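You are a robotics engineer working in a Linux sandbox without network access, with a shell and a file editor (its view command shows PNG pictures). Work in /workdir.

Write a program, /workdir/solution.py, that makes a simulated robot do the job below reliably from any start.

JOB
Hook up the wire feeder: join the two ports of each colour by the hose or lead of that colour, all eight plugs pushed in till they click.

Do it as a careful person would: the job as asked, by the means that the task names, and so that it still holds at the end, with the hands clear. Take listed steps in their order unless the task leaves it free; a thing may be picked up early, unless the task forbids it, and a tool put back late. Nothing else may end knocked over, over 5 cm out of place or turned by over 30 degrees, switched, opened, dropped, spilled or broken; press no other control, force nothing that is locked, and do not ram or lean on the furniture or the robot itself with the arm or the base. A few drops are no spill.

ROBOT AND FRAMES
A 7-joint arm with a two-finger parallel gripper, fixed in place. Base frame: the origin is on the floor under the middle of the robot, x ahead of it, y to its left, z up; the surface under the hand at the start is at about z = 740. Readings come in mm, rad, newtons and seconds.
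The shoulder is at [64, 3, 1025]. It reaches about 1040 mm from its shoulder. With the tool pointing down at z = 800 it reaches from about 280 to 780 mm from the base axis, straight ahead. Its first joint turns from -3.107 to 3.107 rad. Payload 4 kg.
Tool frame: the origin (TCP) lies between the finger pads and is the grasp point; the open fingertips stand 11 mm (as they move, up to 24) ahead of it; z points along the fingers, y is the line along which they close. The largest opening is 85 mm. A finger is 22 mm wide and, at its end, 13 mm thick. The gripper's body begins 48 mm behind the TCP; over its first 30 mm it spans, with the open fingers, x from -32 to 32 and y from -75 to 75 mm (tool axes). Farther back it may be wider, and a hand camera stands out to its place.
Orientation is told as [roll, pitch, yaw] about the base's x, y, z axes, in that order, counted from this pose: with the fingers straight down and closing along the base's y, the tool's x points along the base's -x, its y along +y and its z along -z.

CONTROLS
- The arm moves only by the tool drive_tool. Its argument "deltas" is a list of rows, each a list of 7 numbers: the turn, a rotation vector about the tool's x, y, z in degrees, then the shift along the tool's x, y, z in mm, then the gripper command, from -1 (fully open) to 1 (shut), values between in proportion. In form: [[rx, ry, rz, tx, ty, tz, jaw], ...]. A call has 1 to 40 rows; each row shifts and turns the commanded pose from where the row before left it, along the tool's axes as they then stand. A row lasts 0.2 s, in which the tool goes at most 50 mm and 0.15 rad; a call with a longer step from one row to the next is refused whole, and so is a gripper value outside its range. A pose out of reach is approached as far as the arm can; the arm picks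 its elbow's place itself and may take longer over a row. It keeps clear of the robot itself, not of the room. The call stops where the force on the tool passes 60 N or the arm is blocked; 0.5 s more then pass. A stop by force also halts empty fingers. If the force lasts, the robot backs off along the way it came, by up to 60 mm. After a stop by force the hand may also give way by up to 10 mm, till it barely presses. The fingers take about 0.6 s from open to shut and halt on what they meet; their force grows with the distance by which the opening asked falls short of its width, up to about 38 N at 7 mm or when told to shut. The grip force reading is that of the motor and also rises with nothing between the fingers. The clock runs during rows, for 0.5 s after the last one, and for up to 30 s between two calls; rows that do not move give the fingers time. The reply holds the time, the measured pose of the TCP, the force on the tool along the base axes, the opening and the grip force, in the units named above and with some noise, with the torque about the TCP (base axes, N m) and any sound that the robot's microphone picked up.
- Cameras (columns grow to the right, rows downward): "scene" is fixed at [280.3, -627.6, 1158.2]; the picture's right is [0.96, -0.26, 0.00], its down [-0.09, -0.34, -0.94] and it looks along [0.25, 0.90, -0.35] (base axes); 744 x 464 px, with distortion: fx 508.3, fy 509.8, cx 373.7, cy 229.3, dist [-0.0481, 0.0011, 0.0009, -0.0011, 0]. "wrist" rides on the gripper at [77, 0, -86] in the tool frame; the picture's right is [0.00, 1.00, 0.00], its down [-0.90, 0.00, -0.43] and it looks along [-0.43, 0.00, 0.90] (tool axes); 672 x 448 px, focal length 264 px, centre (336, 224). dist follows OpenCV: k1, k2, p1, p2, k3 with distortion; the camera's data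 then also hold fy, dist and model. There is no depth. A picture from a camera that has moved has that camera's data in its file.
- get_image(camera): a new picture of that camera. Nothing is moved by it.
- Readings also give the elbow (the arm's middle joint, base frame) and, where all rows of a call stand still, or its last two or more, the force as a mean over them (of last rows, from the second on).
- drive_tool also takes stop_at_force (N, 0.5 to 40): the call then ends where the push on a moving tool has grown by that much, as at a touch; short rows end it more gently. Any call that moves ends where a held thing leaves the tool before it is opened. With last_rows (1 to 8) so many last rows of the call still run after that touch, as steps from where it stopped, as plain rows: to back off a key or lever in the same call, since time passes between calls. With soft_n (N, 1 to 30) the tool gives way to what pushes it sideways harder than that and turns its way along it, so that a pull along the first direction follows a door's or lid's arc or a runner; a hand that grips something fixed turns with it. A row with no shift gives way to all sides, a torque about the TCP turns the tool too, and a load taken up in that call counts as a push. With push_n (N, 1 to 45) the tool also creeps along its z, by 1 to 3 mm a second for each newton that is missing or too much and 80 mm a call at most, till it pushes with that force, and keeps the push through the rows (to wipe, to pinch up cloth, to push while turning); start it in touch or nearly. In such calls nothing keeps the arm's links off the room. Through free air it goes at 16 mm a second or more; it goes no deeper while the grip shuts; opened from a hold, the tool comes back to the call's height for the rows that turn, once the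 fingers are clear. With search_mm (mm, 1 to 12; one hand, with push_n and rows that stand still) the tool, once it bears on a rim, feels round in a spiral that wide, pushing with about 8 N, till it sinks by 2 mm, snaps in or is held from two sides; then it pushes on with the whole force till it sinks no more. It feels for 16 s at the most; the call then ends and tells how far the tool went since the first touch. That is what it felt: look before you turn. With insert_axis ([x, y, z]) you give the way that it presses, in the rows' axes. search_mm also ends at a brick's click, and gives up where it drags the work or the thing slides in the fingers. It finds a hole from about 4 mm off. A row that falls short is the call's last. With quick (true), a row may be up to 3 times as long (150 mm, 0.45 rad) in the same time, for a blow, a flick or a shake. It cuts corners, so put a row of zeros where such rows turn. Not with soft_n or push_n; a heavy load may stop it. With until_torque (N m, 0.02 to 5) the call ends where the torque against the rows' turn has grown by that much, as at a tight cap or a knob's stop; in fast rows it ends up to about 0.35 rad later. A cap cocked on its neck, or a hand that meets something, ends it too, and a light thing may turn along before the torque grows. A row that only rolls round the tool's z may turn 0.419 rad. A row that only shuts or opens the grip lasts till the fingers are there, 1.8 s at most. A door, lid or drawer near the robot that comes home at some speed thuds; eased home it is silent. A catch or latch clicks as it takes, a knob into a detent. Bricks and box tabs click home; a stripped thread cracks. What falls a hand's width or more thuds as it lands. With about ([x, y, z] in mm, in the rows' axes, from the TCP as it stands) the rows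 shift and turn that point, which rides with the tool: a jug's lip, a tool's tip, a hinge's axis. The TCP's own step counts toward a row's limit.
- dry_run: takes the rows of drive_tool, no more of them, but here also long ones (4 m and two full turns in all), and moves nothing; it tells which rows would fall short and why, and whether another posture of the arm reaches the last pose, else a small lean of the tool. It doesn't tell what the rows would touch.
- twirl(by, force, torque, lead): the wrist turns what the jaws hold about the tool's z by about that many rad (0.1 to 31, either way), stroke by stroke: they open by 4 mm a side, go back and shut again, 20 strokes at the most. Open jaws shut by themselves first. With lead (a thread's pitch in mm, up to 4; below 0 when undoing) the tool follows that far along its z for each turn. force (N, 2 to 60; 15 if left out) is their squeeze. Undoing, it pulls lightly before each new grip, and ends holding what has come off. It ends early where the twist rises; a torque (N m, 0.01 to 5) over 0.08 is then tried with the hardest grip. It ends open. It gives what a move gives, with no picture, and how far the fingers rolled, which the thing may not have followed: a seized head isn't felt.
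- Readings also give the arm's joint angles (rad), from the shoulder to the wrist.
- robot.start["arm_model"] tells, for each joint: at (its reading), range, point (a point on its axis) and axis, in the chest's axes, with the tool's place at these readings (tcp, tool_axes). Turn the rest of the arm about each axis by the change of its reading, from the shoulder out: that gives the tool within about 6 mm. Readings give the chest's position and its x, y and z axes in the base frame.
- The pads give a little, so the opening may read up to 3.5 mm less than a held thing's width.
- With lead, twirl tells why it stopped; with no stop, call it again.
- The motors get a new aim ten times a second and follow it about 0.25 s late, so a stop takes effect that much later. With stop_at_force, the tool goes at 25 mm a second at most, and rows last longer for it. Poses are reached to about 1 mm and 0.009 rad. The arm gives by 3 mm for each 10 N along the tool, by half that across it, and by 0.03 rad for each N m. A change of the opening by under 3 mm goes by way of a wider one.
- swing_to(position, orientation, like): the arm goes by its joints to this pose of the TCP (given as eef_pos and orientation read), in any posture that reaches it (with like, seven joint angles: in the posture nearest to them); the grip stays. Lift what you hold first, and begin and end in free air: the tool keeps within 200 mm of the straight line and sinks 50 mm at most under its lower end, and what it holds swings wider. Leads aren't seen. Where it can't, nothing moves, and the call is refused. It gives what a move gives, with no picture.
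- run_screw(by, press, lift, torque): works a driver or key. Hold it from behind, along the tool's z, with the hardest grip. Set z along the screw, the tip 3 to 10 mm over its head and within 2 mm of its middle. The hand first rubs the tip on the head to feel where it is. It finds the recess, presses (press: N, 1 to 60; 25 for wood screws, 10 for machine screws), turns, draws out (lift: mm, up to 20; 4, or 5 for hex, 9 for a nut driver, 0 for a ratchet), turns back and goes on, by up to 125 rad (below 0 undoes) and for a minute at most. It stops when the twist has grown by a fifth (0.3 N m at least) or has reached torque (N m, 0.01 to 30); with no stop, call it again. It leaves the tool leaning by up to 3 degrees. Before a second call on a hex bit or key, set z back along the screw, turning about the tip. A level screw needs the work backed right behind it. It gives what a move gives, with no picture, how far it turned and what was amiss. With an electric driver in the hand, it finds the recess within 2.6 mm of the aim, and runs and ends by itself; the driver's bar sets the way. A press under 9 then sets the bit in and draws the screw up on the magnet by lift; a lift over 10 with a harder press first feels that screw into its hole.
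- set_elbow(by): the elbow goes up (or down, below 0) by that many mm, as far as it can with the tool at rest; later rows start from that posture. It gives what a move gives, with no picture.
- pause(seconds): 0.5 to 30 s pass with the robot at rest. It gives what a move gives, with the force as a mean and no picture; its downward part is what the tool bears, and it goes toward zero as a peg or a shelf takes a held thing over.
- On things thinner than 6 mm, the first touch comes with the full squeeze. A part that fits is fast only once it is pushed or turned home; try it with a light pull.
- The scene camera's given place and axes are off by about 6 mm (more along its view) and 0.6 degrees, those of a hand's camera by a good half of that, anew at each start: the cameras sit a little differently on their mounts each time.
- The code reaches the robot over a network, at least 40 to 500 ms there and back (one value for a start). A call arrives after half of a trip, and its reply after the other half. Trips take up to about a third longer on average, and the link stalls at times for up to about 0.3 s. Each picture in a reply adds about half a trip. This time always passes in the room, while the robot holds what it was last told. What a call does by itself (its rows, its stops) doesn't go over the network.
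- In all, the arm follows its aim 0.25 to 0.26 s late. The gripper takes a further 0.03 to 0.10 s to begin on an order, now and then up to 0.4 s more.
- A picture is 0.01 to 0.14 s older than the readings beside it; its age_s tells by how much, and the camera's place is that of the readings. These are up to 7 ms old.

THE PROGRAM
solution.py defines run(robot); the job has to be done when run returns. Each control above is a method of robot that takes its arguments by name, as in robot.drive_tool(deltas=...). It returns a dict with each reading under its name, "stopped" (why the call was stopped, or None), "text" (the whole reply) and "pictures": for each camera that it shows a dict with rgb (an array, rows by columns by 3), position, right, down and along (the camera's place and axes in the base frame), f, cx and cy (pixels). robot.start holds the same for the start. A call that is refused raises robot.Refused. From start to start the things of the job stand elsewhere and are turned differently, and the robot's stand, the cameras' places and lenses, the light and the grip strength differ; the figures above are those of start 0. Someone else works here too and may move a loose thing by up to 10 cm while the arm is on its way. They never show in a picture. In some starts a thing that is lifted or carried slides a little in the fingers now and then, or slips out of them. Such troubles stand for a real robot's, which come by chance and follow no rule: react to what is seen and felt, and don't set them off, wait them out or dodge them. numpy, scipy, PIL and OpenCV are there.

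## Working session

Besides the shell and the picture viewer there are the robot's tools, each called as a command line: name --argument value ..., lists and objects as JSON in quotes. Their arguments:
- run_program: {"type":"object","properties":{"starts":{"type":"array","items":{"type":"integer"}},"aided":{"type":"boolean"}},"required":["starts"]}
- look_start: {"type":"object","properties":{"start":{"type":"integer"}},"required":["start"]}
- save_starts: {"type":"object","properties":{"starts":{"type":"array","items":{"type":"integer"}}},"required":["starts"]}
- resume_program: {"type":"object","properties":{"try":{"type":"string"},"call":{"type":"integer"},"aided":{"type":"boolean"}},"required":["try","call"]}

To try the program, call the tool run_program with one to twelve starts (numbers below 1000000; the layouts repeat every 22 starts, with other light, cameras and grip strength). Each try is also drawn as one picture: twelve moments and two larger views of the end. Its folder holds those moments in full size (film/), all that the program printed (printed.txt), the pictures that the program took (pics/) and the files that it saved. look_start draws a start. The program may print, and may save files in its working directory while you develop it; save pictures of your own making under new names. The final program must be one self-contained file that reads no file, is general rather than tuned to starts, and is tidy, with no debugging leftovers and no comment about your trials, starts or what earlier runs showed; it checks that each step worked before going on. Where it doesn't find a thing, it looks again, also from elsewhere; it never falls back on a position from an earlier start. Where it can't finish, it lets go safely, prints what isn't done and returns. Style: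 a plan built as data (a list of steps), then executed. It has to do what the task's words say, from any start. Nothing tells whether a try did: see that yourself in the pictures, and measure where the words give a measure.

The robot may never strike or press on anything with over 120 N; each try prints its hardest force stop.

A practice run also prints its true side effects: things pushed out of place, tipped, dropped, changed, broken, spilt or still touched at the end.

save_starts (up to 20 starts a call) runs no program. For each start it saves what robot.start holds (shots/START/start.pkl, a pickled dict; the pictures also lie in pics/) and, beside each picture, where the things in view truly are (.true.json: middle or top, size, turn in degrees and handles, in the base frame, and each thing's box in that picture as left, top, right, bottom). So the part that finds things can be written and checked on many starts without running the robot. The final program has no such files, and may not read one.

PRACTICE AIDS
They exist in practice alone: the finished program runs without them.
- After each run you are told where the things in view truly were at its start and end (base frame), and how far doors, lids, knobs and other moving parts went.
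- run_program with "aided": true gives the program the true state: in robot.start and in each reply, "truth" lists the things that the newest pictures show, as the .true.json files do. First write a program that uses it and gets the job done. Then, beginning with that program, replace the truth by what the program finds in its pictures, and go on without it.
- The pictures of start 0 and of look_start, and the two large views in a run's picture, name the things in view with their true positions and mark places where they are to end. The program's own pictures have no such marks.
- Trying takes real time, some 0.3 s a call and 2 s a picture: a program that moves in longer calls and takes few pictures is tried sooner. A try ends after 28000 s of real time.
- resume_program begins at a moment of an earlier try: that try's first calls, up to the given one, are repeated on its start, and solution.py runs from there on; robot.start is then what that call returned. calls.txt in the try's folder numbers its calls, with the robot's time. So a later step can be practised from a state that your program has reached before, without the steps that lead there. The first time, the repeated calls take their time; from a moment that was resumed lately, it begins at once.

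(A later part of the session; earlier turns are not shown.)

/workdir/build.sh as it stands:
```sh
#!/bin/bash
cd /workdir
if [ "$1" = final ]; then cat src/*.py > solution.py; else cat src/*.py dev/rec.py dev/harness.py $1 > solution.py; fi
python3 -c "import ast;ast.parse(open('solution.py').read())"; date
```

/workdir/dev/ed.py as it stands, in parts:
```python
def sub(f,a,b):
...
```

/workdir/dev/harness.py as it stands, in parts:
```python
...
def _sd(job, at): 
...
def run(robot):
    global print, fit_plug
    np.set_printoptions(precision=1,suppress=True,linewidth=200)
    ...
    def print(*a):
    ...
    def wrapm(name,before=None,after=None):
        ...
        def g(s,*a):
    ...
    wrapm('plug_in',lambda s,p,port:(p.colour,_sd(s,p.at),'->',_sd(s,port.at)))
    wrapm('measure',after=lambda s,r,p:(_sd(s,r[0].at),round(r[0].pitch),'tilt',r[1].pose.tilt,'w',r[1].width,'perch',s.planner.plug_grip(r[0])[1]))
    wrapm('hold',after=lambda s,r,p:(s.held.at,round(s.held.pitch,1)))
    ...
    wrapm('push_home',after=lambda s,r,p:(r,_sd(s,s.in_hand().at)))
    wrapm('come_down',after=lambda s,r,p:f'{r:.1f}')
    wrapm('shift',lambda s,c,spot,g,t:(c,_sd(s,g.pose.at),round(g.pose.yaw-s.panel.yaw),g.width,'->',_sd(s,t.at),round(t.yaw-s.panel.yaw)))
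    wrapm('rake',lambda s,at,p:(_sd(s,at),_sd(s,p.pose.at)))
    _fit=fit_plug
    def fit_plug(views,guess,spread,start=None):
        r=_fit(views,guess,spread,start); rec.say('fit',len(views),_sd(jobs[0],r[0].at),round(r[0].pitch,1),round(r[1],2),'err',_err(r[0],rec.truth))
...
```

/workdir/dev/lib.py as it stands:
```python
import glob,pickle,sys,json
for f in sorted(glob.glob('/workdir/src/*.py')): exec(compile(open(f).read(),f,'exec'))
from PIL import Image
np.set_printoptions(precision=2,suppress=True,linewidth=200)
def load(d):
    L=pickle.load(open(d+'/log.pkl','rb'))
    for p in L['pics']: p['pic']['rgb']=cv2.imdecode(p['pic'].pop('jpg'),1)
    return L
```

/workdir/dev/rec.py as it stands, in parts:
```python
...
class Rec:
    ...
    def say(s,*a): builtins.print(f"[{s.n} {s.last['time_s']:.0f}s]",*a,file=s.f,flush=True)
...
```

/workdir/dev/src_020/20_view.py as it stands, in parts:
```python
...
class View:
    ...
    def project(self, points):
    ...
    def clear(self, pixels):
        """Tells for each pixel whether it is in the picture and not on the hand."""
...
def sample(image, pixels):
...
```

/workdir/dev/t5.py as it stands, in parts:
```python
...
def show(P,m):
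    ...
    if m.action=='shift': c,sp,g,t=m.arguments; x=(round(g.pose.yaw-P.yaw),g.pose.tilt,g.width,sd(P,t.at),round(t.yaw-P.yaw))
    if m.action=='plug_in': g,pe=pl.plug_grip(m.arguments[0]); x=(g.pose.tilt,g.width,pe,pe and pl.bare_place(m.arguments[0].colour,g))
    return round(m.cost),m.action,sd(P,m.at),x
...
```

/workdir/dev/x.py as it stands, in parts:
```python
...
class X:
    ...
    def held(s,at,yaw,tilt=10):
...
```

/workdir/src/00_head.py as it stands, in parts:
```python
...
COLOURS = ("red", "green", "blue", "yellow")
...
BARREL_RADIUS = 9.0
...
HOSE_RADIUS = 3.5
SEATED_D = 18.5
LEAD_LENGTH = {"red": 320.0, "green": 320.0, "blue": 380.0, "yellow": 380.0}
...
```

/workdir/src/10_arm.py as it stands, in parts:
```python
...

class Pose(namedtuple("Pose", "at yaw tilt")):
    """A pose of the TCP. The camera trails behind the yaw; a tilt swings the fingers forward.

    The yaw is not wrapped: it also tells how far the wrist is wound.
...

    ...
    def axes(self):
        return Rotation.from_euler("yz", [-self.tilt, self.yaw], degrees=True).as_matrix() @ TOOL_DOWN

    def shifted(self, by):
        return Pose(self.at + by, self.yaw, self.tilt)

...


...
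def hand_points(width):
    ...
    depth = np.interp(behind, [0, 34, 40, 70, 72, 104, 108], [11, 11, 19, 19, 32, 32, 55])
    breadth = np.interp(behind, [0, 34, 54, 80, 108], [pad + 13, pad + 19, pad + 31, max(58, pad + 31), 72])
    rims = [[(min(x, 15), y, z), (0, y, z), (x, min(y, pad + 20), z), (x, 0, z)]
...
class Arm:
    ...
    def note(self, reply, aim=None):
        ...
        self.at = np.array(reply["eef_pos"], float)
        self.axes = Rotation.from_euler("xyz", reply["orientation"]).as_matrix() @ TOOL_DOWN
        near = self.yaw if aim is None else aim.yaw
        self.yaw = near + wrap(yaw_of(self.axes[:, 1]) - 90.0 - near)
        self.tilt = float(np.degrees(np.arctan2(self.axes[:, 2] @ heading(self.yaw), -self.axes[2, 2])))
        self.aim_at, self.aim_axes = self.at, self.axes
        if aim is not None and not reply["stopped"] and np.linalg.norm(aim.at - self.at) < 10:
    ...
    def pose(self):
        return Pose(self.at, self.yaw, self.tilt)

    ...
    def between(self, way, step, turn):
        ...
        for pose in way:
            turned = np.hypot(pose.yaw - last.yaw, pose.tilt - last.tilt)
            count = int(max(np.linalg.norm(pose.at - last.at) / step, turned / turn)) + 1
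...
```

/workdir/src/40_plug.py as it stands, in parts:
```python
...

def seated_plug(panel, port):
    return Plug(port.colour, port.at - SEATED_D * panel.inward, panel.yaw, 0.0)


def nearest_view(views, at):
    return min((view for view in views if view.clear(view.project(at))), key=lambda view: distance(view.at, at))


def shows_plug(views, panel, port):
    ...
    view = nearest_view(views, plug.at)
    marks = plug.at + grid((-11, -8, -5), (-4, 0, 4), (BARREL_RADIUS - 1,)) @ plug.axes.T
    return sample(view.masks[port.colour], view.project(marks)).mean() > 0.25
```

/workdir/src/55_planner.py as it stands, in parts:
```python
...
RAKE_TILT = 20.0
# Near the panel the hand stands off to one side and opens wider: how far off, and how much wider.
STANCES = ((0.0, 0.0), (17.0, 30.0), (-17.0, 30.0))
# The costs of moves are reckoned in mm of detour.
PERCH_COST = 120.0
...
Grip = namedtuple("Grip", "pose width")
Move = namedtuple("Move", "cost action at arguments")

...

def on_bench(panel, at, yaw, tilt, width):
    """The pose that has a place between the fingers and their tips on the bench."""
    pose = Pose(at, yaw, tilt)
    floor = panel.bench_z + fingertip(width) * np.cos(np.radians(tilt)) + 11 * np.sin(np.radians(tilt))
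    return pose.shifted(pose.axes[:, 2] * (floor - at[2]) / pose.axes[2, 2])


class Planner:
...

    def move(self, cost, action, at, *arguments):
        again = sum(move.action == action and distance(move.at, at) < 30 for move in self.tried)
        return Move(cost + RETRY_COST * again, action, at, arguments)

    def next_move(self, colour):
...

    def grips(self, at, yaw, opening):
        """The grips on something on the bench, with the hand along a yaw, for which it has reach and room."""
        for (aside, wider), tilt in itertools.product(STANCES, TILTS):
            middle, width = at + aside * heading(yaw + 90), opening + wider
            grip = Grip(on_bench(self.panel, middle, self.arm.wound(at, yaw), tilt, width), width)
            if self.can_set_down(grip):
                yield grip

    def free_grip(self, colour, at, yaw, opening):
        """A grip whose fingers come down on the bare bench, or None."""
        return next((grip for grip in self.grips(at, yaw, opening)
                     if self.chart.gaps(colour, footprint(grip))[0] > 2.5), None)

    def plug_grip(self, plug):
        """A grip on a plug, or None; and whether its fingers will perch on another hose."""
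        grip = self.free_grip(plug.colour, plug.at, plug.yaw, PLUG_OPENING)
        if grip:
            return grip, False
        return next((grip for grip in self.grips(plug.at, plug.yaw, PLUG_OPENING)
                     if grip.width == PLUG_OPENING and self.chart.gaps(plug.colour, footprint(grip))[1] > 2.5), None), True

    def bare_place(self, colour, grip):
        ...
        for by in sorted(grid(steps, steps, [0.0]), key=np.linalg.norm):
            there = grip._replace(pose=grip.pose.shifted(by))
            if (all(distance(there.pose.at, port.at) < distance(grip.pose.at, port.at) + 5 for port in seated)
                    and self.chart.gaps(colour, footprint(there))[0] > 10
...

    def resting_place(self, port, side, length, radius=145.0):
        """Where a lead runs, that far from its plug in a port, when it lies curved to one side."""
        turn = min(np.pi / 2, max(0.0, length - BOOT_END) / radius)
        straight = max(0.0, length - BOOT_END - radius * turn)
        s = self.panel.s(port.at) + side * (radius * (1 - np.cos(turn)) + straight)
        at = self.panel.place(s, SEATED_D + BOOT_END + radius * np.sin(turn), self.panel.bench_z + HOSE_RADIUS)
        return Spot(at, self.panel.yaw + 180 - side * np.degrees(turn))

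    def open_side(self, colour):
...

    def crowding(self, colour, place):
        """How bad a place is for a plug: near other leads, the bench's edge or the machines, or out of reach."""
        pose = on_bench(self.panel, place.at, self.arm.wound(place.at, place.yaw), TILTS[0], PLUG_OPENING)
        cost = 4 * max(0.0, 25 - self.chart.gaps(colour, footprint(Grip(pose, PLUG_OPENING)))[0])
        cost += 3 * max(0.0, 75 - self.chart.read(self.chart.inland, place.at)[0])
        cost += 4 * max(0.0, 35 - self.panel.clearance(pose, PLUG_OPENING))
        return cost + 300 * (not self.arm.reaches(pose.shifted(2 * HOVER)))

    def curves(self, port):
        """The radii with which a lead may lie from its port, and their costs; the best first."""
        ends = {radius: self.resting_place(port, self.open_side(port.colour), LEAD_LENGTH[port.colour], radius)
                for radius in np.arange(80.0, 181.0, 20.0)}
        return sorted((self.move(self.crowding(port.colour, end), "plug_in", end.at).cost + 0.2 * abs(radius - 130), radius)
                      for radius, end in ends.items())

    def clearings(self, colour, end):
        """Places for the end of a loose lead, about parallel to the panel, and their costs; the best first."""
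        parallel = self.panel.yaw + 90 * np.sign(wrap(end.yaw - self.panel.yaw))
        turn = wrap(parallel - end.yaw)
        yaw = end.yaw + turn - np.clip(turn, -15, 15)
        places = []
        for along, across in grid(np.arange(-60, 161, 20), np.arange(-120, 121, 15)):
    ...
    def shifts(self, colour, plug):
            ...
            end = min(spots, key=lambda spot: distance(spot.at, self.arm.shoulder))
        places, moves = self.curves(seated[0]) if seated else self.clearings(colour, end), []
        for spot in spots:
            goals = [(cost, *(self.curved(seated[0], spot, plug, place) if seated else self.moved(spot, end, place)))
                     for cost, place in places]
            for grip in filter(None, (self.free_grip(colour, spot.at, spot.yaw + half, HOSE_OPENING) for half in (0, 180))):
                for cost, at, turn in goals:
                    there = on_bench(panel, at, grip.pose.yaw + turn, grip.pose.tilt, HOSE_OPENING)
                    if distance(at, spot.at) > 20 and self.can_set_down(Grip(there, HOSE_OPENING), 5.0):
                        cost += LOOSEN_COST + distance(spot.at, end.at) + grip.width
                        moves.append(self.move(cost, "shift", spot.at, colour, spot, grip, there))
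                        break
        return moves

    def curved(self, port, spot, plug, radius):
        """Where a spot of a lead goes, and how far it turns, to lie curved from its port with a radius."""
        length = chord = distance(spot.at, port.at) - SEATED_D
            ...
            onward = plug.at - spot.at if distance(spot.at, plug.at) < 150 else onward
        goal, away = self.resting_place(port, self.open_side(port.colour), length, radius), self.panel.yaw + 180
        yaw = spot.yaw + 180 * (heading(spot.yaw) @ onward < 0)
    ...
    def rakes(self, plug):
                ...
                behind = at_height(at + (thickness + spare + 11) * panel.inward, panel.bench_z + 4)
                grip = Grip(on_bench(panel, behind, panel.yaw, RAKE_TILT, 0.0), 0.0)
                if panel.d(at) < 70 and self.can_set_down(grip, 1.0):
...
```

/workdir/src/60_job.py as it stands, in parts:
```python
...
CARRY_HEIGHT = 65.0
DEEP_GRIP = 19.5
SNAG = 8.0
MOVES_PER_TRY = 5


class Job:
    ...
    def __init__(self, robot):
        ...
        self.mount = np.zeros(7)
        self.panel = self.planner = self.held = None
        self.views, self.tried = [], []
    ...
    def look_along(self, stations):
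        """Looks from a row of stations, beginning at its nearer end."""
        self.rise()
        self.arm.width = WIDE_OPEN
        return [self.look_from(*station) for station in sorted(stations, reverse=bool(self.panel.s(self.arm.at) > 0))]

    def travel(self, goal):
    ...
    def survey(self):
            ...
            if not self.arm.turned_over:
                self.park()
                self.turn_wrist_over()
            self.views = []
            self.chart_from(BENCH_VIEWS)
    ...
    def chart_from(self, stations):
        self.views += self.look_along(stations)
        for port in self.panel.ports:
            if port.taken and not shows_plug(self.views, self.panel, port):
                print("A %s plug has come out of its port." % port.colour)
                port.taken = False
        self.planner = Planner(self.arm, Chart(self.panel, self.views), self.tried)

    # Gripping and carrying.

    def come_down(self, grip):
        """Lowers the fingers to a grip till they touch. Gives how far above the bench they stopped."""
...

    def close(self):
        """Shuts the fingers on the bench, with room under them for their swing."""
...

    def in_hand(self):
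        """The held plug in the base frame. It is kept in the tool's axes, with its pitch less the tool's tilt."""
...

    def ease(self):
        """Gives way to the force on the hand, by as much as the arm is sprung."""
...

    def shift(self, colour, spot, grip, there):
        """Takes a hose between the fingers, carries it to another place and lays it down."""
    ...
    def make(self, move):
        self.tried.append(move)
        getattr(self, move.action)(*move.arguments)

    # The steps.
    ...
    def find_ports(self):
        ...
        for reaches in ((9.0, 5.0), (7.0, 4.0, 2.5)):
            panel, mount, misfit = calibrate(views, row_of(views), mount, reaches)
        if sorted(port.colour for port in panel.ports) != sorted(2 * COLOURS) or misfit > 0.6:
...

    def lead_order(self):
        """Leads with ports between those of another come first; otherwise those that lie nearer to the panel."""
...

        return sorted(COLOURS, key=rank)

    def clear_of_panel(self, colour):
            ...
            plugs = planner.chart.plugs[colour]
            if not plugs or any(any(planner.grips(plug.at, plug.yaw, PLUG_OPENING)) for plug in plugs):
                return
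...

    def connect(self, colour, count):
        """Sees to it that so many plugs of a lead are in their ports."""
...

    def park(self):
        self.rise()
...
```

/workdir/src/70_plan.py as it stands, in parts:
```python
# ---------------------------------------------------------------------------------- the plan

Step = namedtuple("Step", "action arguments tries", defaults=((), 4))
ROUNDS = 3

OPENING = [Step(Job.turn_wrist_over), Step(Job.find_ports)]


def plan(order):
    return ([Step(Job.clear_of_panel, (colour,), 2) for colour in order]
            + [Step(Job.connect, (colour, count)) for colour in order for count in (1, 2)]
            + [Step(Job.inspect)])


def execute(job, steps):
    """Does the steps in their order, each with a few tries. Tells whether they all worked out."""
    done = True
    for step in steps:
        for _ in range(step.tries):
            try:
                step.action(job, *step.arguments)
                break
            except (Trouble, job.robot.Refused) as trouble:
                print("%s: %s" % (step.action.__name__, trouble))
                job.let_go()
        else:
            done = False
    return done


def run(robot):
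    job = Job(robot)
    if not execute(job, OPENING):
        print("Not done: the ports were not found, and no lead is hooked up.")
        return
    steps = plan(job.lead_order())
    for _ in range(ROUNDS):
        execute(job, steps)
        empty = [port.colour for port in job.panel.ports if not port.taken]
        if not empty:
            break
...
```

View /workdir/v/m.png

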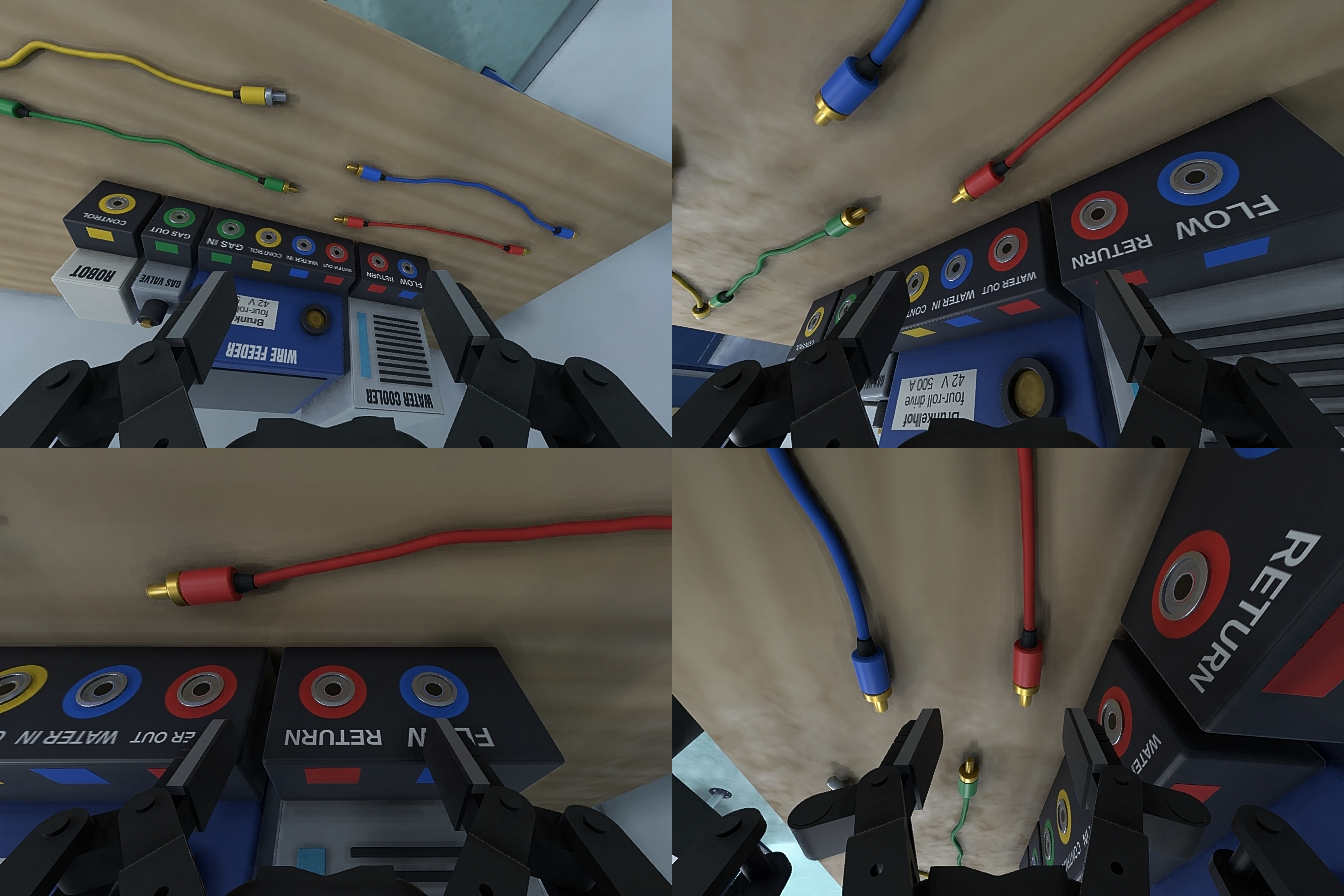

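```bash
cd /workdir; cp -r src dev/src_021; cat dev/ed.py; python3 - <<'E'
exec(open('dev/ed.py').read())
sub(H,'SEATED_D = 18.5','SEATED_D = 21.0')
# arm
sub(A,'''class Pose(namedtuple("Pose", "at yaw tilt")):
    """A pose of the TCP. The camera trails behind the yaw; a tilt swings the fingers forward.
''','''class Pose(namedtuple("Pose", "at yaw tilt roll", defaults=(0.0,))):
    """A pose of the TCP. The camera trails behind the yaw; a tilt swings the fingers forward, a roll to the left.
''')
sub(A,'''Rotation.from_euler("yz", [-self.tilt, self.yaw], degrees=True).as_matrix() @ TOOL_DOWN''','''Rotation.from_euler("yxz", [-self.tilt, self.roll, self.yaw], degrees=True).as_matrix() @ TOOL_DOWN''')
sub(A,'return Pose(self.at + by, self.yaw, self.tilt)','return self._replace(at=self.at + by)')
sub(A,'''breadth = np.interp(behind, [0, 34, 54, 80, 108], [pad + 13, pad + 19, pad + 31, max(58, pad + 31), 72])''',
 '''breadth = np.interp(behind, [0, 34, 48, 58, 92, 108], [pad + 13, pad + 19, pad + 34, pad + 34, 68, 72])''')
sub(A,'''        self.axes = Rotation.from_euler("xyz", reply["orientation"]).as_matrix() @ TOOL_DOWN
        near = self.yaw if aim is None else aim.yaw
        self.yaw = near + wrap(yaw_of(self.axes[:, 1]) - 90.0 - near)
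        self.tilt = float(np.degrees(np.arctan2(self.axes[:, 2] @ heading(self.yaw), -self.axes[2, 2])))
''','''        turn = Rotation.from_euler("xyz", reply["orientation"])
        self.axes = turn.as_matrix() @ TOOL_DOWN
        pitch, self.roll, yaw = turn.as_euler("yxz", degrees=True)
        near = self.yaw if aim is None else aim.yaw
        self.yaw, self.tilt = near + wrap(yaw - near), -pitch
''')
sub(A,'return Pose(self.at, self.yaw, self.tilt)','return Pose(self.at, self.yaw, self.tilt, self.roll)')
sub(A,'turned = np.hypot(pose.yaw - last.yaw, pose.tilt - last.tilt)','turned = np.linalg.norm(np.subtract(pose[1:], last[1:]))')
# plugs
sub(G,'''def seated_plug(panel, port):
    return Plug(port.colour, port.at - SEATED_D * panel.inward, panel.yaw, 0.0)


def nearest_view(views, at):
    return min((view for view in views if view.clear(view.project(at))), key=lambda view: distance(view.at, at))
''','''def seated_plug(panel, port, proud=0.0):
    return Plug(port.colour, port.at - (SEATED_D + proud) * panel.inward, panel.yaw, 0.0)


def nearest_view(views, at):
    return min(views, key=lambda view: (not view.clear(view.project(at)), distance(view.at, at)))
''')
sub(G,'''    marks = plug.at + grid((-11, -8, -5), (-4, 0, 4), (BARREL_RADIUS - 1,)) @ plug.axes.T
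    return sample(view.masks[port.colour], view.project(marks)).mean() > 0.25
''','''    marks = plug.at + grid((-9, -6, -3), (-4, 0, 4), (BARREL_RADIUS - 1,)) @ plug.axes.T
    return sample(view.masks[port.colour], view.project(marks)).mean() > 0.25


def stands_proud(views, panel, port):
    """How far the plug in a port stands out of its seat."""
    plug, spread = seated_plug(panel, port), np.array([10.0, 0.7, 0.7, 2.0, 2.0])
    fits = [fit_plug([nearest_view(views, plug.at)], plug, spread, [x, 0, 0, 0, 0]) for x in (0, -6, -12)]
    return panel.d(max(fits, key=lambda fit: fit[1])[0].at) - SEATED_D
''')
# planner
sub(N,'''# Near the panel the hand stands off to one side and opens wider: how far off, and how much wider.
STANCES = ((0.0, 0.0), (17.0, 30.0), (-17.0, 30.0))
''','''# Where it is cramped the hand stands off to the left or right: how far, how much wider it opens, how far it leans.
STANCES = ((0.0, 0.0, 0.0), (4.0, -2.0, 0.0), (-4.0, -2.0, 0.0), (17.0, 30.0, 0.0), (-17.0, 30.0, 0.0))
LEANING_STANCES = ((17.0, 30.0, -8.0), (-17.0, 30.0, 8.0))
''')
sub(N,'''Move = namedtuple("Move", "cost action at arguments")''','''Move = namedtuple("Move", "cost action at arguments goal", defaults=(None,))''')
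sub(N,'''def on_bench(panel, at, yaw, tilt, width):
    """The pose that has a place between the fingers and their tips on the bench."""
    pose = Pose(at, yaw, tilt)
    floor = panel.bench_z + fingertip(width) * np.cos(np.radians(tilt)) + 11 * np.sin(np.radians(tilt))
    return pose.shifted(pose.axes[:, 2] * (floor - at[2]) / pose.axes[2, 2])
''','''def on_bench(panel, pose, width):
    """The grip that has a pose's place between the fingers and their tips on the bench."""
    axes = pose.axes
    lowest = np.abs(axes[2]) @ [11, width / 2 + 13, fingertip(width)]
    return Grip(pose.shifted(axes[:, 2] * (panel.bench_z + lowest - pose.at[2]) / axes[2, 2]), width)
''')
sub(N,'''    def move(self, cost, action, at, *arguments):
        again = sum(move.action == action and distance(move.at, at) < 30 for move in self.tried)
        return Move(cost + RETRY_COST * again, action, at, arguments)
''','''    def repeats(self, action, at, within=30.0):
        return sum(name == action and distance(place, at) < within for name, place in self.tried)

    def move(self, cost, action, at, *arguments, goal=None):
        return Move(cost + RETRY_COST * self.repeats(action, at), action, at, arguments, goal)
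''')
sub(N,'''    def grips(self, at, yaw, opening):
        """The grips on something on the bench, with the hand along a yaw, for which it has reach and room."""
        for (aside, wider), tilt in itertools.product(STANCES, TILTS):
            middle, width = at + aside * heading(yaw + 90), opening + wider
            grip = Grip(on_bench(self.panel, middle, self.arm.wound(at, yaw), tilt, width), width)
            if self.can_set_down(grip):
                yield grip

    def free_grip(self, colour, at, yaw, opening):
        """A grip whose fingers come down on the bare bench, or None."""
        return next((grip for grip in self.grips(at, yaw, opening)
                     if self.chart.gaps(colour, footprint(grip))[0] > 2.5), None)

    def plug_grip(self, plug):
        """A grip on a plug, or None; and whether its fingers will perch on another hose."""
        grip = self.free_grip(plug.colour, plug.at, plug.yaw, PLUG_OPENING)
        if grip:
            return grip, False
        return next((grip for grip in self.grips(plug.at, plug.yaw, PLUG_OPENING)
                     if grip.width == PLUG_OPENING and self.chart.gaps(plug.colour, footprint(grip))[1] > 2.5), None), True
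''','''    def grips(self, at, yaw, opening, stances=STANCES):
        """The grips on something on the bench, with the hand along a yaw, for which it has reach and room."""
        for (aside, wider, roll), tilt in itertools.product(stances, TILTS):
            pose = Pose(at + aside * heading(yaw + 90), self.arm.wound(at, yaw), tilt, roll)
            grip = on_bench(self.panel, pose, opening + wider)
            if self.can_set_down(grip):
                yield grip

    def plug_grips(self, plug):
        return list(self.grips(plug.at, plug.yaw, PLUG_OPENING, STANCES + LEANING_STANCES))

    def free_grip(self, colour, grips):
        """The first of these grips whose fingers come down on the bare bench, or None."""
        return next((grip for grip in grips if self.chart.gaps(colour, footprint(grip))[0] > 2.5), None)

    def plug_grip(self, plug):
        """A grip on a plug, or None; and whether its fingers will perch on another hose."""
        grips = self.plug_grips(plug)
        grip = self.free_grip(plug.colour, grips)
        if grip:
            return grip, False
        return next((grip for grip in grips if grip.width <= PLUG_OPENING
                     and self.chart.gaps(plug.colour, footprint(grip))[1] > 2.5), None), True
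''')
sub(N,'''            there = grip._replace(pose=grip.pose.shifted(by))
''','''            there = Grip(grip.pose.shifted(by)._replace(roll=0.0), PLUG_OPENING)
''')
sub(N,'''    def resting_place(self, port, side, length, radius=145.0):
        """Where a lead runs, that far from its plug in a port, when it lies curved to one side."""
        turn = min(np.pi / 2, max(0.0, length - BOOT_END) / radius)
        straight = max(0.0, length - BOOT_END - radius * turn)
        s = self.panel.s(port.at) + side * (radius * (1 - np.cos(turn)) + straight)
        at = self.panel.place(s, SEATED_D + BOOT_END + radius * np.sin(turn), self.panel.bench_z + HOSE_RADIUS)
        return Spot(at, self.panel.yaw + 180 - side * np.degrees(turn))
''','''    def resting_place(self, port, side, length, radius=145.0, bend=90.0):
        """Where a lead runs, that far from its plug in a port, when it bends to one side and then goes straight."""
        turn = min(np.radians(bend), max(0.0, length - BOOT_END) / radius)
        straight = max(0.0, length - BOOT_END - radius * turn)
        s = self.panel.s(port.at) + side * (radius * (1 - np.cos(turn)) + straight * np.sin(turn))
        d = SEATED_D + BOOT_END + radius * np.sin(turn) + straight * np.cos(turn)
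        at = self.panel.place(s, d, self.panel.bench_z + HOSE_RADIUS)
        return Spot(at, self.panel.yaw + 180 - side * np.degrees(turn))
''')
a=open(N).read(); i=a.index('    def crowding'); j=a.index('    def clearings')
sub(N,a[i:j],'''    def crowding(self, colour, place):
        """How bad a place is for a plug: near other leads, the bench's edge or the machines, out of reach, or tried."""
        grip = on_bench(self.panel, Pose(place.at, self.arm.wound(place.at, place.yaw), TILTS[0]), PLUG_OPENING)
        gap = self.chart.gaps(colour, footprint(grip))[0]
        cost = 4 * max(0.0, 25 - gap) + 10 * max(0.0, 8 - gap)
        cost += 3 * max(0.0, 15 - self.chart.gaps(colour, place.at + NOSE_END * heading(place.yaw))[0])
        cost += 3 * max(0.0, 75 - self.chart.read(self.chart.inland, place.at)[0])
        cost += 4 * max(0.0, 35 - self.panel.clearance(*grip))
        cost += RETRY_COST * (self.repeats("plug_in", place.at) + self.repeats("lay", place.at, 20.0) / 2)
        return cost + 300 * (not self.arm.reaches(grip.pose.shifted(2 * HOVER)))

    def curves(self, port):
        """The ways in which a lead may lie from its port: cost, place of its end, radius and bend; the best first."""
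        curves = []
        for radius, bend in grid(np.arange(80, 181, 20), (70, 90, 105, 120)):
            end = self.resting_place(port, self.open_side(port.colour), LEAD_LENGTH[port.colour], radius, bend)
            cost = self.crowding(port.colour, end) + 0.2 * abs(radius - 130) + abs(bend - 90)
            curves.append((cost, end, radius, bend))
        return sorted(curves, key=lambda entry: entry[0])[:12]

''')
a=open(N).read(); i=a.index('        places, moves = self.curves'); j=a.index('    def curved')
sub(N,a[i:j],'''        places, moves = self.curves(seated[0]) if seated else self.clearings(colour, end), []
        for spot, half in itertools.product(spots, (0, 180)):
            grip = self.free_grip(colour, self.grips(spot.at, spot.yaw + half, HOSE_OPENING))
            for cost, place, *curve in places if grip else []:
                at, turn = self.curved(seated[0], spot, plug, *curve) if seated else self.moved(spot, end, place)
                there = on_bench(panel, Pose(at, grip.pose.yaw + turn, grip.pose.tilt), HOSE_OPENING)
                if distance(at, spot.at) > 20 and self.can_set_down(there, 5.0):
                    cost += LOOSEN_COST + distance(spot.at, end.at) + abs(grip.width - HOSE_OPENING)
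                    moves.append(self.move(cost, "shift", spot.at, colour, spot, grip, there.pose, goal=place.at))
                    break
        return moves

''')
sub(N,'''    def curved(self, port, spot, plug, radius):
        """Where a spot of a lead goes, and how far it turns, to lie curved from its port with a radius."""''','''    def curved(self, port, spot, plug, *curve):
        """Where a spot of a lead goes, and how far it turns, to lie in a curve from its port."""''')
sub(N,'length, radius), self.panel.yaw + 180','length, *curve), self.panel.yaw + 180')
sub(N,'grip = Grip(on_bench(panel, behind, panel.yaw, RAKE_TILT, 0.0), 0.0)','grip = on_bench(panel, Pose(behind, panel.yaw, RAKE_TILT), 0.0)')

# job
sub(J,'''DEEP_GRIP = 19.5
SNAG = 8.0
MOVES_PER_TRY = 5
''','''LOOSE_OPENING = 2 * BARREL_RADIUS + 4
# Where a plug lies in the tool's axes when it is gripped well, and the most that it may lie back and down.
GOOD_GRIP = np.array([-1.0, 0.0, 17.0])
MOST_BACK = 5.0
MOST_DOWN = 21.3
SNAG = 8.0
MOVES_PER_TRY = 6
''')
sub(J,'''                self.park()
                self.turn_wrist_over()
''','''                self.rise()
                self.arm.move(self.arm.pose._replace(at=HOME[0].at))
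                self.turn_wrist_over()
''')
a=open(J).read(); i=a.index('    def close(self)'); j=a.index('    def in_hand')
sub(J,a[i:j],'''    def close(self, width=0.0):
        """Closes the fingers, with room under them for their swing."""
        arm = self.arm
        swing = fingertip(width) - fingertip(arm.width)
        if swing > 1.0:
            arm.go(arm.pose.shifted(-swing * arm.axes[:, 2]))
        arm.grip(width)

    def deepen(self):
        """Lowers the fingers to the bench while they lie loosely about a plug."""
        self.close(LOOSE_OPENING)
        self.arm.move(self.arm.pose.shifted(-14 * UP), step=1.5, guard=2.5)

    def measure(self, plug):
        """Looks at a loose plug from one side and then from above. Gives it, and a grip on it."""
        arm, planner, lying = self.arm, self.planner, self.planner.chart.z
        grip = planner.plug_grip(plug)[0]
        sides = [grip.pose.shifted(HOVER + 40 * UP + side * 70 * heading(plug.yaw + 90)) for side in (-1, 1)]
        arm.width = grip.width
        self.travel(max(sides, key=lambda pose: (self.panel.clearance(pose, grip.width) > 10,
                                                 -distance(pose.at, arm.shoulder))))
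        views = [self.look()]
        plug, share = fit_plug(views, plug, np.array([8.0, 8.0, 1.0, 12.0, 4.0]))
        if share > 0.4:
            grip = planner.plug_grip(plug)[0] or grip
            arm.width = grip.width
            arm.go(grip.pose.shifted(HOVER))
            guess, start = plug._replace(at=at_height(plug.at, lying), pitch=0.0), [0, 0, plug.at[2] - lying, 0, 0]
            plug, share = fit_plug(views + [self.look()], guess, np.array([8.0, 8.0, 4.0, 12.0, 8.0]), start)
        if plug.at[2] < lying + 1.5 and abs(plug.pitch) < 3.5:
            plug = plug._replace(at=at_height(plug.at, lying), pitch=0.0)
        grip = planner.plug_grip(plug)[0]
        if share < 0.6 or not grip or not planner.winds_true(plug):
            raise Trouble("the %s plug does not lie as it was charted" % plug.colour)
        arm.width = grip.width
        return plug, grip

    def hold(self, plug):
        """Shuts the fingers on a plug, which they push to their middle."""
        arm = self.arm
        self.close()
        offset, across = (plug.at - arm.at) @ arm.axes, heading(arm.yaw + 90) @ arm.axes
        self.held = Plug(plug.colour, offset - across * offset[1] / across[1], 0.0, plug.pitch - arm.tilt)
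        if abs(arm.opening - 2 * BARREL_RADIUS) > 2.0:
            raise Trouble("the fingers do not hold the %s plug by its barrel" % plug.colour)

    def take(self, plug):
        """Grips a loose plug. If another hose keeps the fingers from going deep, it is set down and gripped anew."""
        arm, planner = self.arm, self.planner
        plug, grip = self.measure(plug)
        if self.come_down(grip) > 9 + plug.at[2] - planner.chart.z:
            raise Trouble("something is under the fingers beside the %s plug" % plug.colour)
        if grip.pose.roll:
            self.deepen()
        self.hold(plug)
        if self.held.at[2] > MOST_DOWN:
            by = planner.bare_place(plug.colour, grip)
            if by is None:
                raise Trouble("there is no room to set down the %s plug" % plug.colour)
            there = arm.pose.shifted(by)._replace(roll=0.0)
            self.carry(arm.pose.shifted(12 * UP), there.shifted(12 * UP),
                       there.shifted((planner.chart.z - self.in_hand().at[2]) * UP))
            plug = self.in_hand()._replace(pitch=0.0)
            self.deepen()
            self.hold(plug)

''')
a=open(J).read(); i=a.index('    def ease(self)'); j=a.index('    def shift(self')
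sub(J,a[i:j],'''    def short(self):
        """How far the held plug is from being seated."""
        return self.panel.d(self.in_hand().at) - SEATED_D

    def ease(self):
        """Gives way to the force on the hand, by as much as the arm is sprung."""
        for _ in range(3):
            if np.linalg.norm(self.arm.force) > 5:
                self.arm.move(self.arm.pose.shifted(0.2 * self.arm.force))

    def grip_in_port(self, plug):
        """Grips a plug that stands in its port, far enough back that the fingers stay off the panel."""
        pose = Pose(plug.at, self.panel.yaw, TILTS[0])
        self.carry(pose.shifted(-pose.axes @ GOOD_GRIP))
        self.hold(plug)

    def press(self):
        """Pushes the held plug on till it bottoms in its port. Tells whether it clicked."""
        self.arm.move(self.arm.pose.shifted((self.short() + 16) * self.panel.inward), step=1.5, guard=24)
        clicked = self.arm.clicked
        self.ease()
        return clicked

    def push_home(self, port):
        """Pushes the held plug into a port. Tells whether it has latched; if not, it is drawn back."""
        arm, panel, inward = self.arm, self.panel, self.panel.inward
        seat = self.holding(seated_plug(panel, port).at, panel.yaw)
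        if abs(self.held.pitch + seat.tilt) > 6:
            raise Trouble("the %s plug is askew in the fingers" % port.colour)
        if self.short() > 18:
            self.carry(seat.shifted(-23 * inward))
            arm.settle(seat.shifted(-23 * inward))
        arm.move(seat.shifted(7 * inward), step=2.0, guard=6)
        if not arm.clicked and self.short() > 9:
            arm.note(self.robot.drive_tool(deltas=arm.still(3), push_n=20, search_mm=4,
                                           insert_axis=(inward @ arm.axes).tolist()))
        clicked = arm.clicked
        if self.short() < 9:
            if self.held.at[0] > MOST_BACK:
                self.ease()
                plug = seated_plug(panel, port, self.short())
                arm.grip(LOOSE_OPENING)
                self.grip_in_port(plug)
            clicked = self.press() or clicked
        if self.short() < 2.5 and (clicked or not arm.move(arm.pose.shifted(-8 * inward), step=0.8, guard=9)):
            return True
        self.ease()
        arm.move(arm.pose.shifted((self.short() - 32) * inward), step=4, guard=15)
        return False

    def release(self):
        self.held = None
        self.arm.grip(PLUG_OPENING)
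        self.rise()

    def plug_in(self, plug, port):
        """Takes a plug to a port. It is turned late, so that the other end of its lead is not swung far out."""
        arm, panel = self.arm, self.panel
        self.take(plug)
        here, height = self.in_hand().at, panel.bench_z + CARRY_HEIGHT
        over = panel.place(panel.s(port.at), 75, height)
        self.carry(arm.pose.shifted(12 * UP),
                   self.holding(panel.place(panel.s(here), max(panel.d(here), 75), height), arm.yaw),
                   self.holding(over - 10 * panel.inward, panel.yaw + np.clip(arm.yaw - panel.yaw, -65, 65)),
                   self.holding(over + 10 * panel.inward, panel.yaw),
                   self.holding(port.at - 55 * panel.inward, panel.yaw))
        for _ in range(3):
            self.check_grip()
            if self.push_home(port):
                port.taken = True
                return self.release()
        raise Trouble("the %s plug does not go in" % port.colour)

    def reseat(self, port, proud):
        """Pushes home a plug that stands proud of its port."""
        plug = seated_plug(self.panel, port, proud)
        self.planner, self.arm.width = None, PLUG_OPENING
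        pose = Pose(plug.at, self.panel.yaw, TILTS[0])
        self.travel(pose.shifted(HOVER - pose.axes @ GOOD_GRIP))
        self.grip_in_port(plug)
        self.press()
        self.release()

''')
sub(J,'''        self.tried.append(move)
        getattr(self, move.action)(*move.arguments)
''','''        """Makes a move, and notes where it was tried or, if it has laid a lead down, where to."""
        self.tried.append((move.action, move.at))
        getattr(self, move.action)(*move.arguments)
        if move.goal is not None:
            self.tried[-1] = ("lay", move.goal)
''')
sub(J,'calibrate(views, row_of(views), mount, reaches)','calibrate(views, row_of(views) or panel, mount, reaches)')
sub(J,'''    def lead_order(self):''','''    def rank_leads(self):''')
sub(J,'return sorted(COLOURS, key=rank)','self.order = sorted(COLOURS, key=rank)')
sub(J,'self.panel = self.planner = self.held = None','self.panel = self.planner = self.held = self.order = None')
sub(J,'any(any(planner.grips(plug.at, plug.yaw, PLUG_OPENING)) for plug in plugs)','any(planner.plug_grips(plug) for plug in plugs)')
a=open(J).read(); i=a.index('    def connect(self'); j=a.index('    def park(self')
sub(J,a[i:j],'''    def connect(self, colour):
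        """Sees to it that both plugs of a lead are in their ports."""
        for _ in range(MOVES_PER_TRY):
            if not self.panel.ports_of(colour, [False]):
                return
            move = self.survey().next_move(colour)
            if not move:
                self.chart_from(OUTER_VIEWS)
                move = self.planner.next_move(colour)
            if not move:
                raise Trouble("there is no place to take hold of the %s lead" % colour)
            self.make(move)
        if self.panel.ports_of(colour, [False]):
            raise Trouble("the %s lead does not come to lie where its plug can be gripped" % colour)

    def inspect(self):
        """Looks whether each plug is still fully in, and pushes home those that stand proud."""
        panel, views = self.panel, self.look_along(SEAT_VIEWS)
        self.note_empty_ports(views)
        proud = {port: stands_proud(views, panel, port) for port in panel.ports if port.taken}
        for port in proud:
            if proud[port] > 1.0:
                self.reseat(port, proud[port])
        if max(proud.values(), default=0.0) > 2.0:
            raise Trouble("a plug stood proud of its port")

''')
sub(J,'''        self.views += self.look_along(stations)
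        for port in self.panel.ports:
            if port.taken and not shows_plug(self.views, self.panel, port):
                print("A %s plug has come out of its port." % port.colour)
                port.taken = False
        self.planner = Planner(self.arm, Chart(self.panel, self.views), self.tried)
''','''        self.views += self.look_along(stations)
        self.note_empty_ports(self.views)
        self.planner = Planner(self.arm, Chart(self.panel, self.views), self.tried)

    def note_empty_ports(self, views):
        for port in self.panel.ports:
            if port.taken and not shows_plug(views, self.panel, port):
                print("A %s plug has come out of its port." % port.colour)
                port.taken, self.planner = False, None
''')
open(L,'w').write('''# ---------------------------------------------------------------------------------- the plan

Step = namedtuple("Step", "action arguments tries", defaults=((), 4))
ROUNDS = 3

OPENING = [Step(Job.turn_wrist_over), Step(Job.find_ports), Step(Job.rank_leads)]
CLOSING = [Step(Job.park)]


def plan(order):
    return ([Step(Job.clear_of_panel, (colour,), 2) for colour in order]
            + [Step(Job.connect, (colour,), 6) for colour in order]
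            + [Step(Job.inspect)])


def execute(job, steps):
    """Does the steps in their order, each with a few tries. Gives the actions that did not work out."""
    failed = []
    for step in steps:
        for _ in range(step.tries):
            try:
                step.action(job, *step.arguments)
                break
            except (Trouble, job.robot.Refused) as trouble:
                print("%s: %s" % (step.action.__name__, trouble))
                job.let_go()
        else:
            failed.append(step.action)
    return failed


def left_to_do(job, failed):
    left = ["a %s port has no plug" % port.colour for port in job.panel.ports if not port.taken]
    return left + ["not all plugs were seen to be fully in"] * (Job.inspect in failed)


def run(robot):
    job = Job(robot)
    if any(execute(job, [step]) for step in OPENING):
        print("Not done: the ports and leads were not found, and no lead is hooked up.")
        return
    for _ in range(ROUNDS):
        left = left_to_do(job, execute(job, plan(job.order)))
        if not left:
            break
    execute(job, CLOSING)
    print("Not done: %s." % "; ".join(left) if left else "All eight plugs are in.")
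''')
sub('dev/harness.py',"wrapm('come_down'","wrapm('press',after=lambda s,r:(r,round(s.short(),1)))\n    wrapm('reseat',lambda s,p,x:(p.colour,round(x,1)))\n    wrapm('grip_in_port',lambda s,p:(_sd(s,p.at)))\n    wrapm('come_down'")
sub('dev/harness.py',"'w',r[1].width,","'w',r[1].width,'roll',r[1].pose.roll,")
sub('dev/harness.py',"    _fit=fit_plug\n","    _sp=stands_proud\n    def stands_proud(v,P,p):\n        r=_sp(v,P,p); rec.say('proud',p.colour,round(r,1)); return r\n    _fit=fit_plug\n")
sub('dev/harness.py',"global print, fit_plug","global print, fit_plug, stands_proud")
sub('dev/t5.py',"x=(g.pose.tilt,g.width,pe,","x=(g.pose.tilt,g.width,g.pose.roll,pe,")
E
./build.sh; python3 dev/t5.py 021_start{11,13,2,14,7,10}:0 021_start3:{3,4,5,6} 021_start9:{1,2,3,4}
```

```text
def sub(f,a,b):
    f='/workdir/'+f; s=open(f).read(); assert s.count(a)==1,(f,a,s.count(a)); open(f,'w').write(s.replace(a,b))
H,A,V,P,G,C,N,J,L=['src/'+n+'.py' for n in '00_head 10_arm 20_view 30_panel 40_plug 50_chart 55_planner 60_job 70_plan'.split()]
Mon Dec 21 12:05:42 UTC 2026
021_start11:0 [0, 0, 0, 0, 0, 0, 0, 0] [0, 0, 0, 0, 0, 0, 0, 0]
   red (0, 'plug_in', (107, 46), (12.0, 58.0, 8.0, False, False)) 0.1
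   green (0, 'plug_in', (-44, 69), (5.0, 28.0, 0.0, False, False)) 0.1
   blue (0, 'plug_in', (-37, 253), (12.0, 28.0, 0.0, False, False)) 0.1
   yellow (0, 'plug_in', (66, 187), (12.0, 28.0, 0.0, False, False)) 0.2
021_start13:0 [0, 0, 0, 0, 0, 0, 0, 0] [0, 0, 0, 0, 0, 0, 0, 0]
   red (0, 'plug_in', (102, 50), (22.0, 58.0, 0.0, False, False)) 0.1
   green (0, 'plug_in', (-41, 82), (12.0, 28.0, 0.0, False, False)) 0.1
   blue (0, 'plug_in', (85, 146), (12.0, 28.0, 0.0, False, False)) 0.1
   yellow (0, 'plug_in', (-82, 198), (12.0, 28.0, 0.0, False, False)) 0.2
021_start2:0 [0, 0, 0, 0, 0, 0, 0, 0] [0, 0, 0, 0, 0, 0, 0, 0]
   red (166, 'plug_in', (394, 76), (22.0, 28.0, 0.0, False, False)) 0.1
   green (165, 'plug_in', (-389, 13), (5.0, 28.0, 0.0, False, False)) 0.2
   blue (0, 'plug_in', (87, 106), (12.0, 28.0, 0.0, False, False)) 0.1
   yellow (0, 'plug_in', (-52, 192), (12.0, 28.0, 0.0, False, False)) 0.1
021_start14:0 [0, 0, 0, 0, 0, 0, 0, 0] [0, 0, 0, 0, 0, 0, 0, 0]
   red (0, 'plug_in', (20, 81), (12.0, 28.0, 0.0, False, False)) 0.2
   green (0, 'plug_in', (-52, 179), (12.0, 28.0, 0.0, False, False)) 0.2
   blue (0, 'plug_in', (84, 172), (12.0, 28.0, 0.0, False, False)) 0.1
   yellow (565, 'shift', (-164, 47), (66, 22.0, 20.0, (-143, 139), 66)) 1.4
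021_start7:0 [0, 0, 0, 0, 0, 0, 0, 0] [0, 0, 0, 0, 0, 0, 0, 0]
   red (0, 'plug_in', (94, 64), (12.0, 58.0, 0.0, False, False)) 0.2
   green (0, 'plug_in', (-98, 38), (30.0, 58.0, -8.0, False, False)) 0.2
   blue (0, 'plug_in', (-13, 197), (12.0, 28.0, 0.0, False, False)) 0.2
   yellow (0, 'plug_in', (-58, 119), (12.0, 28.0, 0.0, False, False)) 0.2
021_start10:0 [0, 0, 0, 0, 0, 0, 0, 0] [0, 0, 0, 0, 0, 0, 0, 0]
   red (0, 'plug_in', (29, 82), (12.0, 28.0, 0.0, False, False)) 0.2
   green (0, 'plug_in', (-72, 55), (12.0, 58.0, 0.0, False, False)) 0.2
   blue (0, 'plug_in', (-27, 182), (12.0, 28.0, 0.0, False, False)) 0.1
   yellow (0, 'plug_in', (1, 223), (12.0, 28.0, 0.0, False, False)) 0.2
021_start3:3 [0, 1, 1, 0, 0, 0, 1, 0] [0, 1, 1, 0, 0, 0, 1, 0]
   red (585, 'shift', (-7, 154), (-83, 30.0, 20.0, (13, 199), -110)) 0.6
   blue (0, 'plug_in', (13, 200), (12.0, 28.0, 0.0, False, False)) 0.1
   yellow (142, 'plug_in', (-425, 160), (12.0, 28.0, 0.0, False, False)) 0.2
021_start3:4 [0, 1, 1, 0, 0, 0, 1, 0] [0, 1, 1, 0, 0, 0, 1, 0]
   red (682, 'shift', (9, 182), (80, 12.0, 22.0, (10, 214), 70)) 0.5
   blue (0, 'plug_in', (17, 219), (12.0, 28.0, 0.0, False, False)) 0.2
   yellow (142, 'plug_in', (-425, 160), (12.0, 28.0, 0.0, False, False)) 0.2
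021_start3:5 [0, 1, 1, 0, 0, 0, 1, 0] [0, 1, 1, 0, 0, 0, 1, 0]
   red (669, 'shift', (-19, 158), (-88, 30.0, 20.0, (13, 213), -110)) 0.4
   blue (0, 'plug_in', (15, 219), (12.0, 28.0, 0.0, False, False)) 0.1
   yellow (142, 'plug_in', (-425, 158), (12.0, 28.0, 0.0, False, False)) 0.2
021_start3:6 [0, 1, 1, 0, 0, 0, 1, 0] [0, 1, 1, 0, 0, 0, 1, 0]
   red (576, 'shift', (-12, 174), (-92, 12.0, 20.0, (-18, 152), -75)) 0.4
   blue (0, 'plug_in', (16, 222), (12.0, 28.0, 0.0, False, False)) 0.1
   yellow (142, 'plug_in', (-425, 158), (12.0, 28.0, 0.0, False, False)) 0.2
021_start9:1 [0, 1, 0, 0, 0, 0, 0, 0] [0, 1, 0, 0, 0, 0, 0, 0]
   red (0, 'plug_in', (97, 63), (12.0, 26.0, 0.0, False, False)) 0.1
   green (0, 'plug_in', (82, 106), (12.0, 26.0, 0.0, False, False)) 0.1
   blue (150, 'plug_in', (423, 217), (12.0, 28.0, 0.0, False, False)) 0.2
   yellow (4, 'plug_in', (64, 216), (12.0, 28.0, 0.0, False, False)) 0.2
021_start9:2 [0, 1, 0, 0, 0, 0, 0, 0] [0, 1, 0, 0, 0, 0, 0, 0]
   red (0, 'plug_in', (96, 63), (12.0, 26.0, 0.0, False, False)) 0.1
   green (601, 'shift', (-3, 168), (-82, 12.0, 22.0, (19, 128), -105)) 0.7
   blue (149, 'plug_in', (424, 217), (12.0, 28.0, 0.0, False, False)) 0.2
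   yellow (4, 'plug_in', (64, 214), (12.0, 28.0, 0.0, False, False)) 0.1
021_start9:3 [0, 1, 0, 0, 0, 0, 0, 0] [0, 1, 0, 0, 0, 0, 0, 0]
   red (0, 'plug_in', (97, 63), (12.0, 26.0, 0.0, False, False)) 0.1
   green (120, 'plug_in', (69, 130), (12.0, 26.0, 0.0, True, array([16.,  0.,  0.]))) 0.1
   blue (147, 'plug_in', (424, 217), (12.0, 28.0, 0.0, False, False)) 0.1
   yellow (4, 'plug_in', (66, 215), (12.0, 28.0, 0.0, False, False)) 0.1
021_start9:4 [0, 1, 0, 0, 0, 0, 0, 0] [0, 1, 0, 0, 0, 0, 0, 0]
   red (0, 'plug_in', (96, 63), (12.0, 26.0, 0.0, False, False)) 0.1
   green (0, 'plug_in', (73, 128), (12.0, 26.0, 0.0, False, False)) 0.1
   blue (0, 'plug_in', (48, 159), (12.0, 26.0, 0.0, False, False)) 0.1
   yellow (4, 'plug_in', (64, 216), (12.0, 28.0, 0.0, False, False)) 0.1
```

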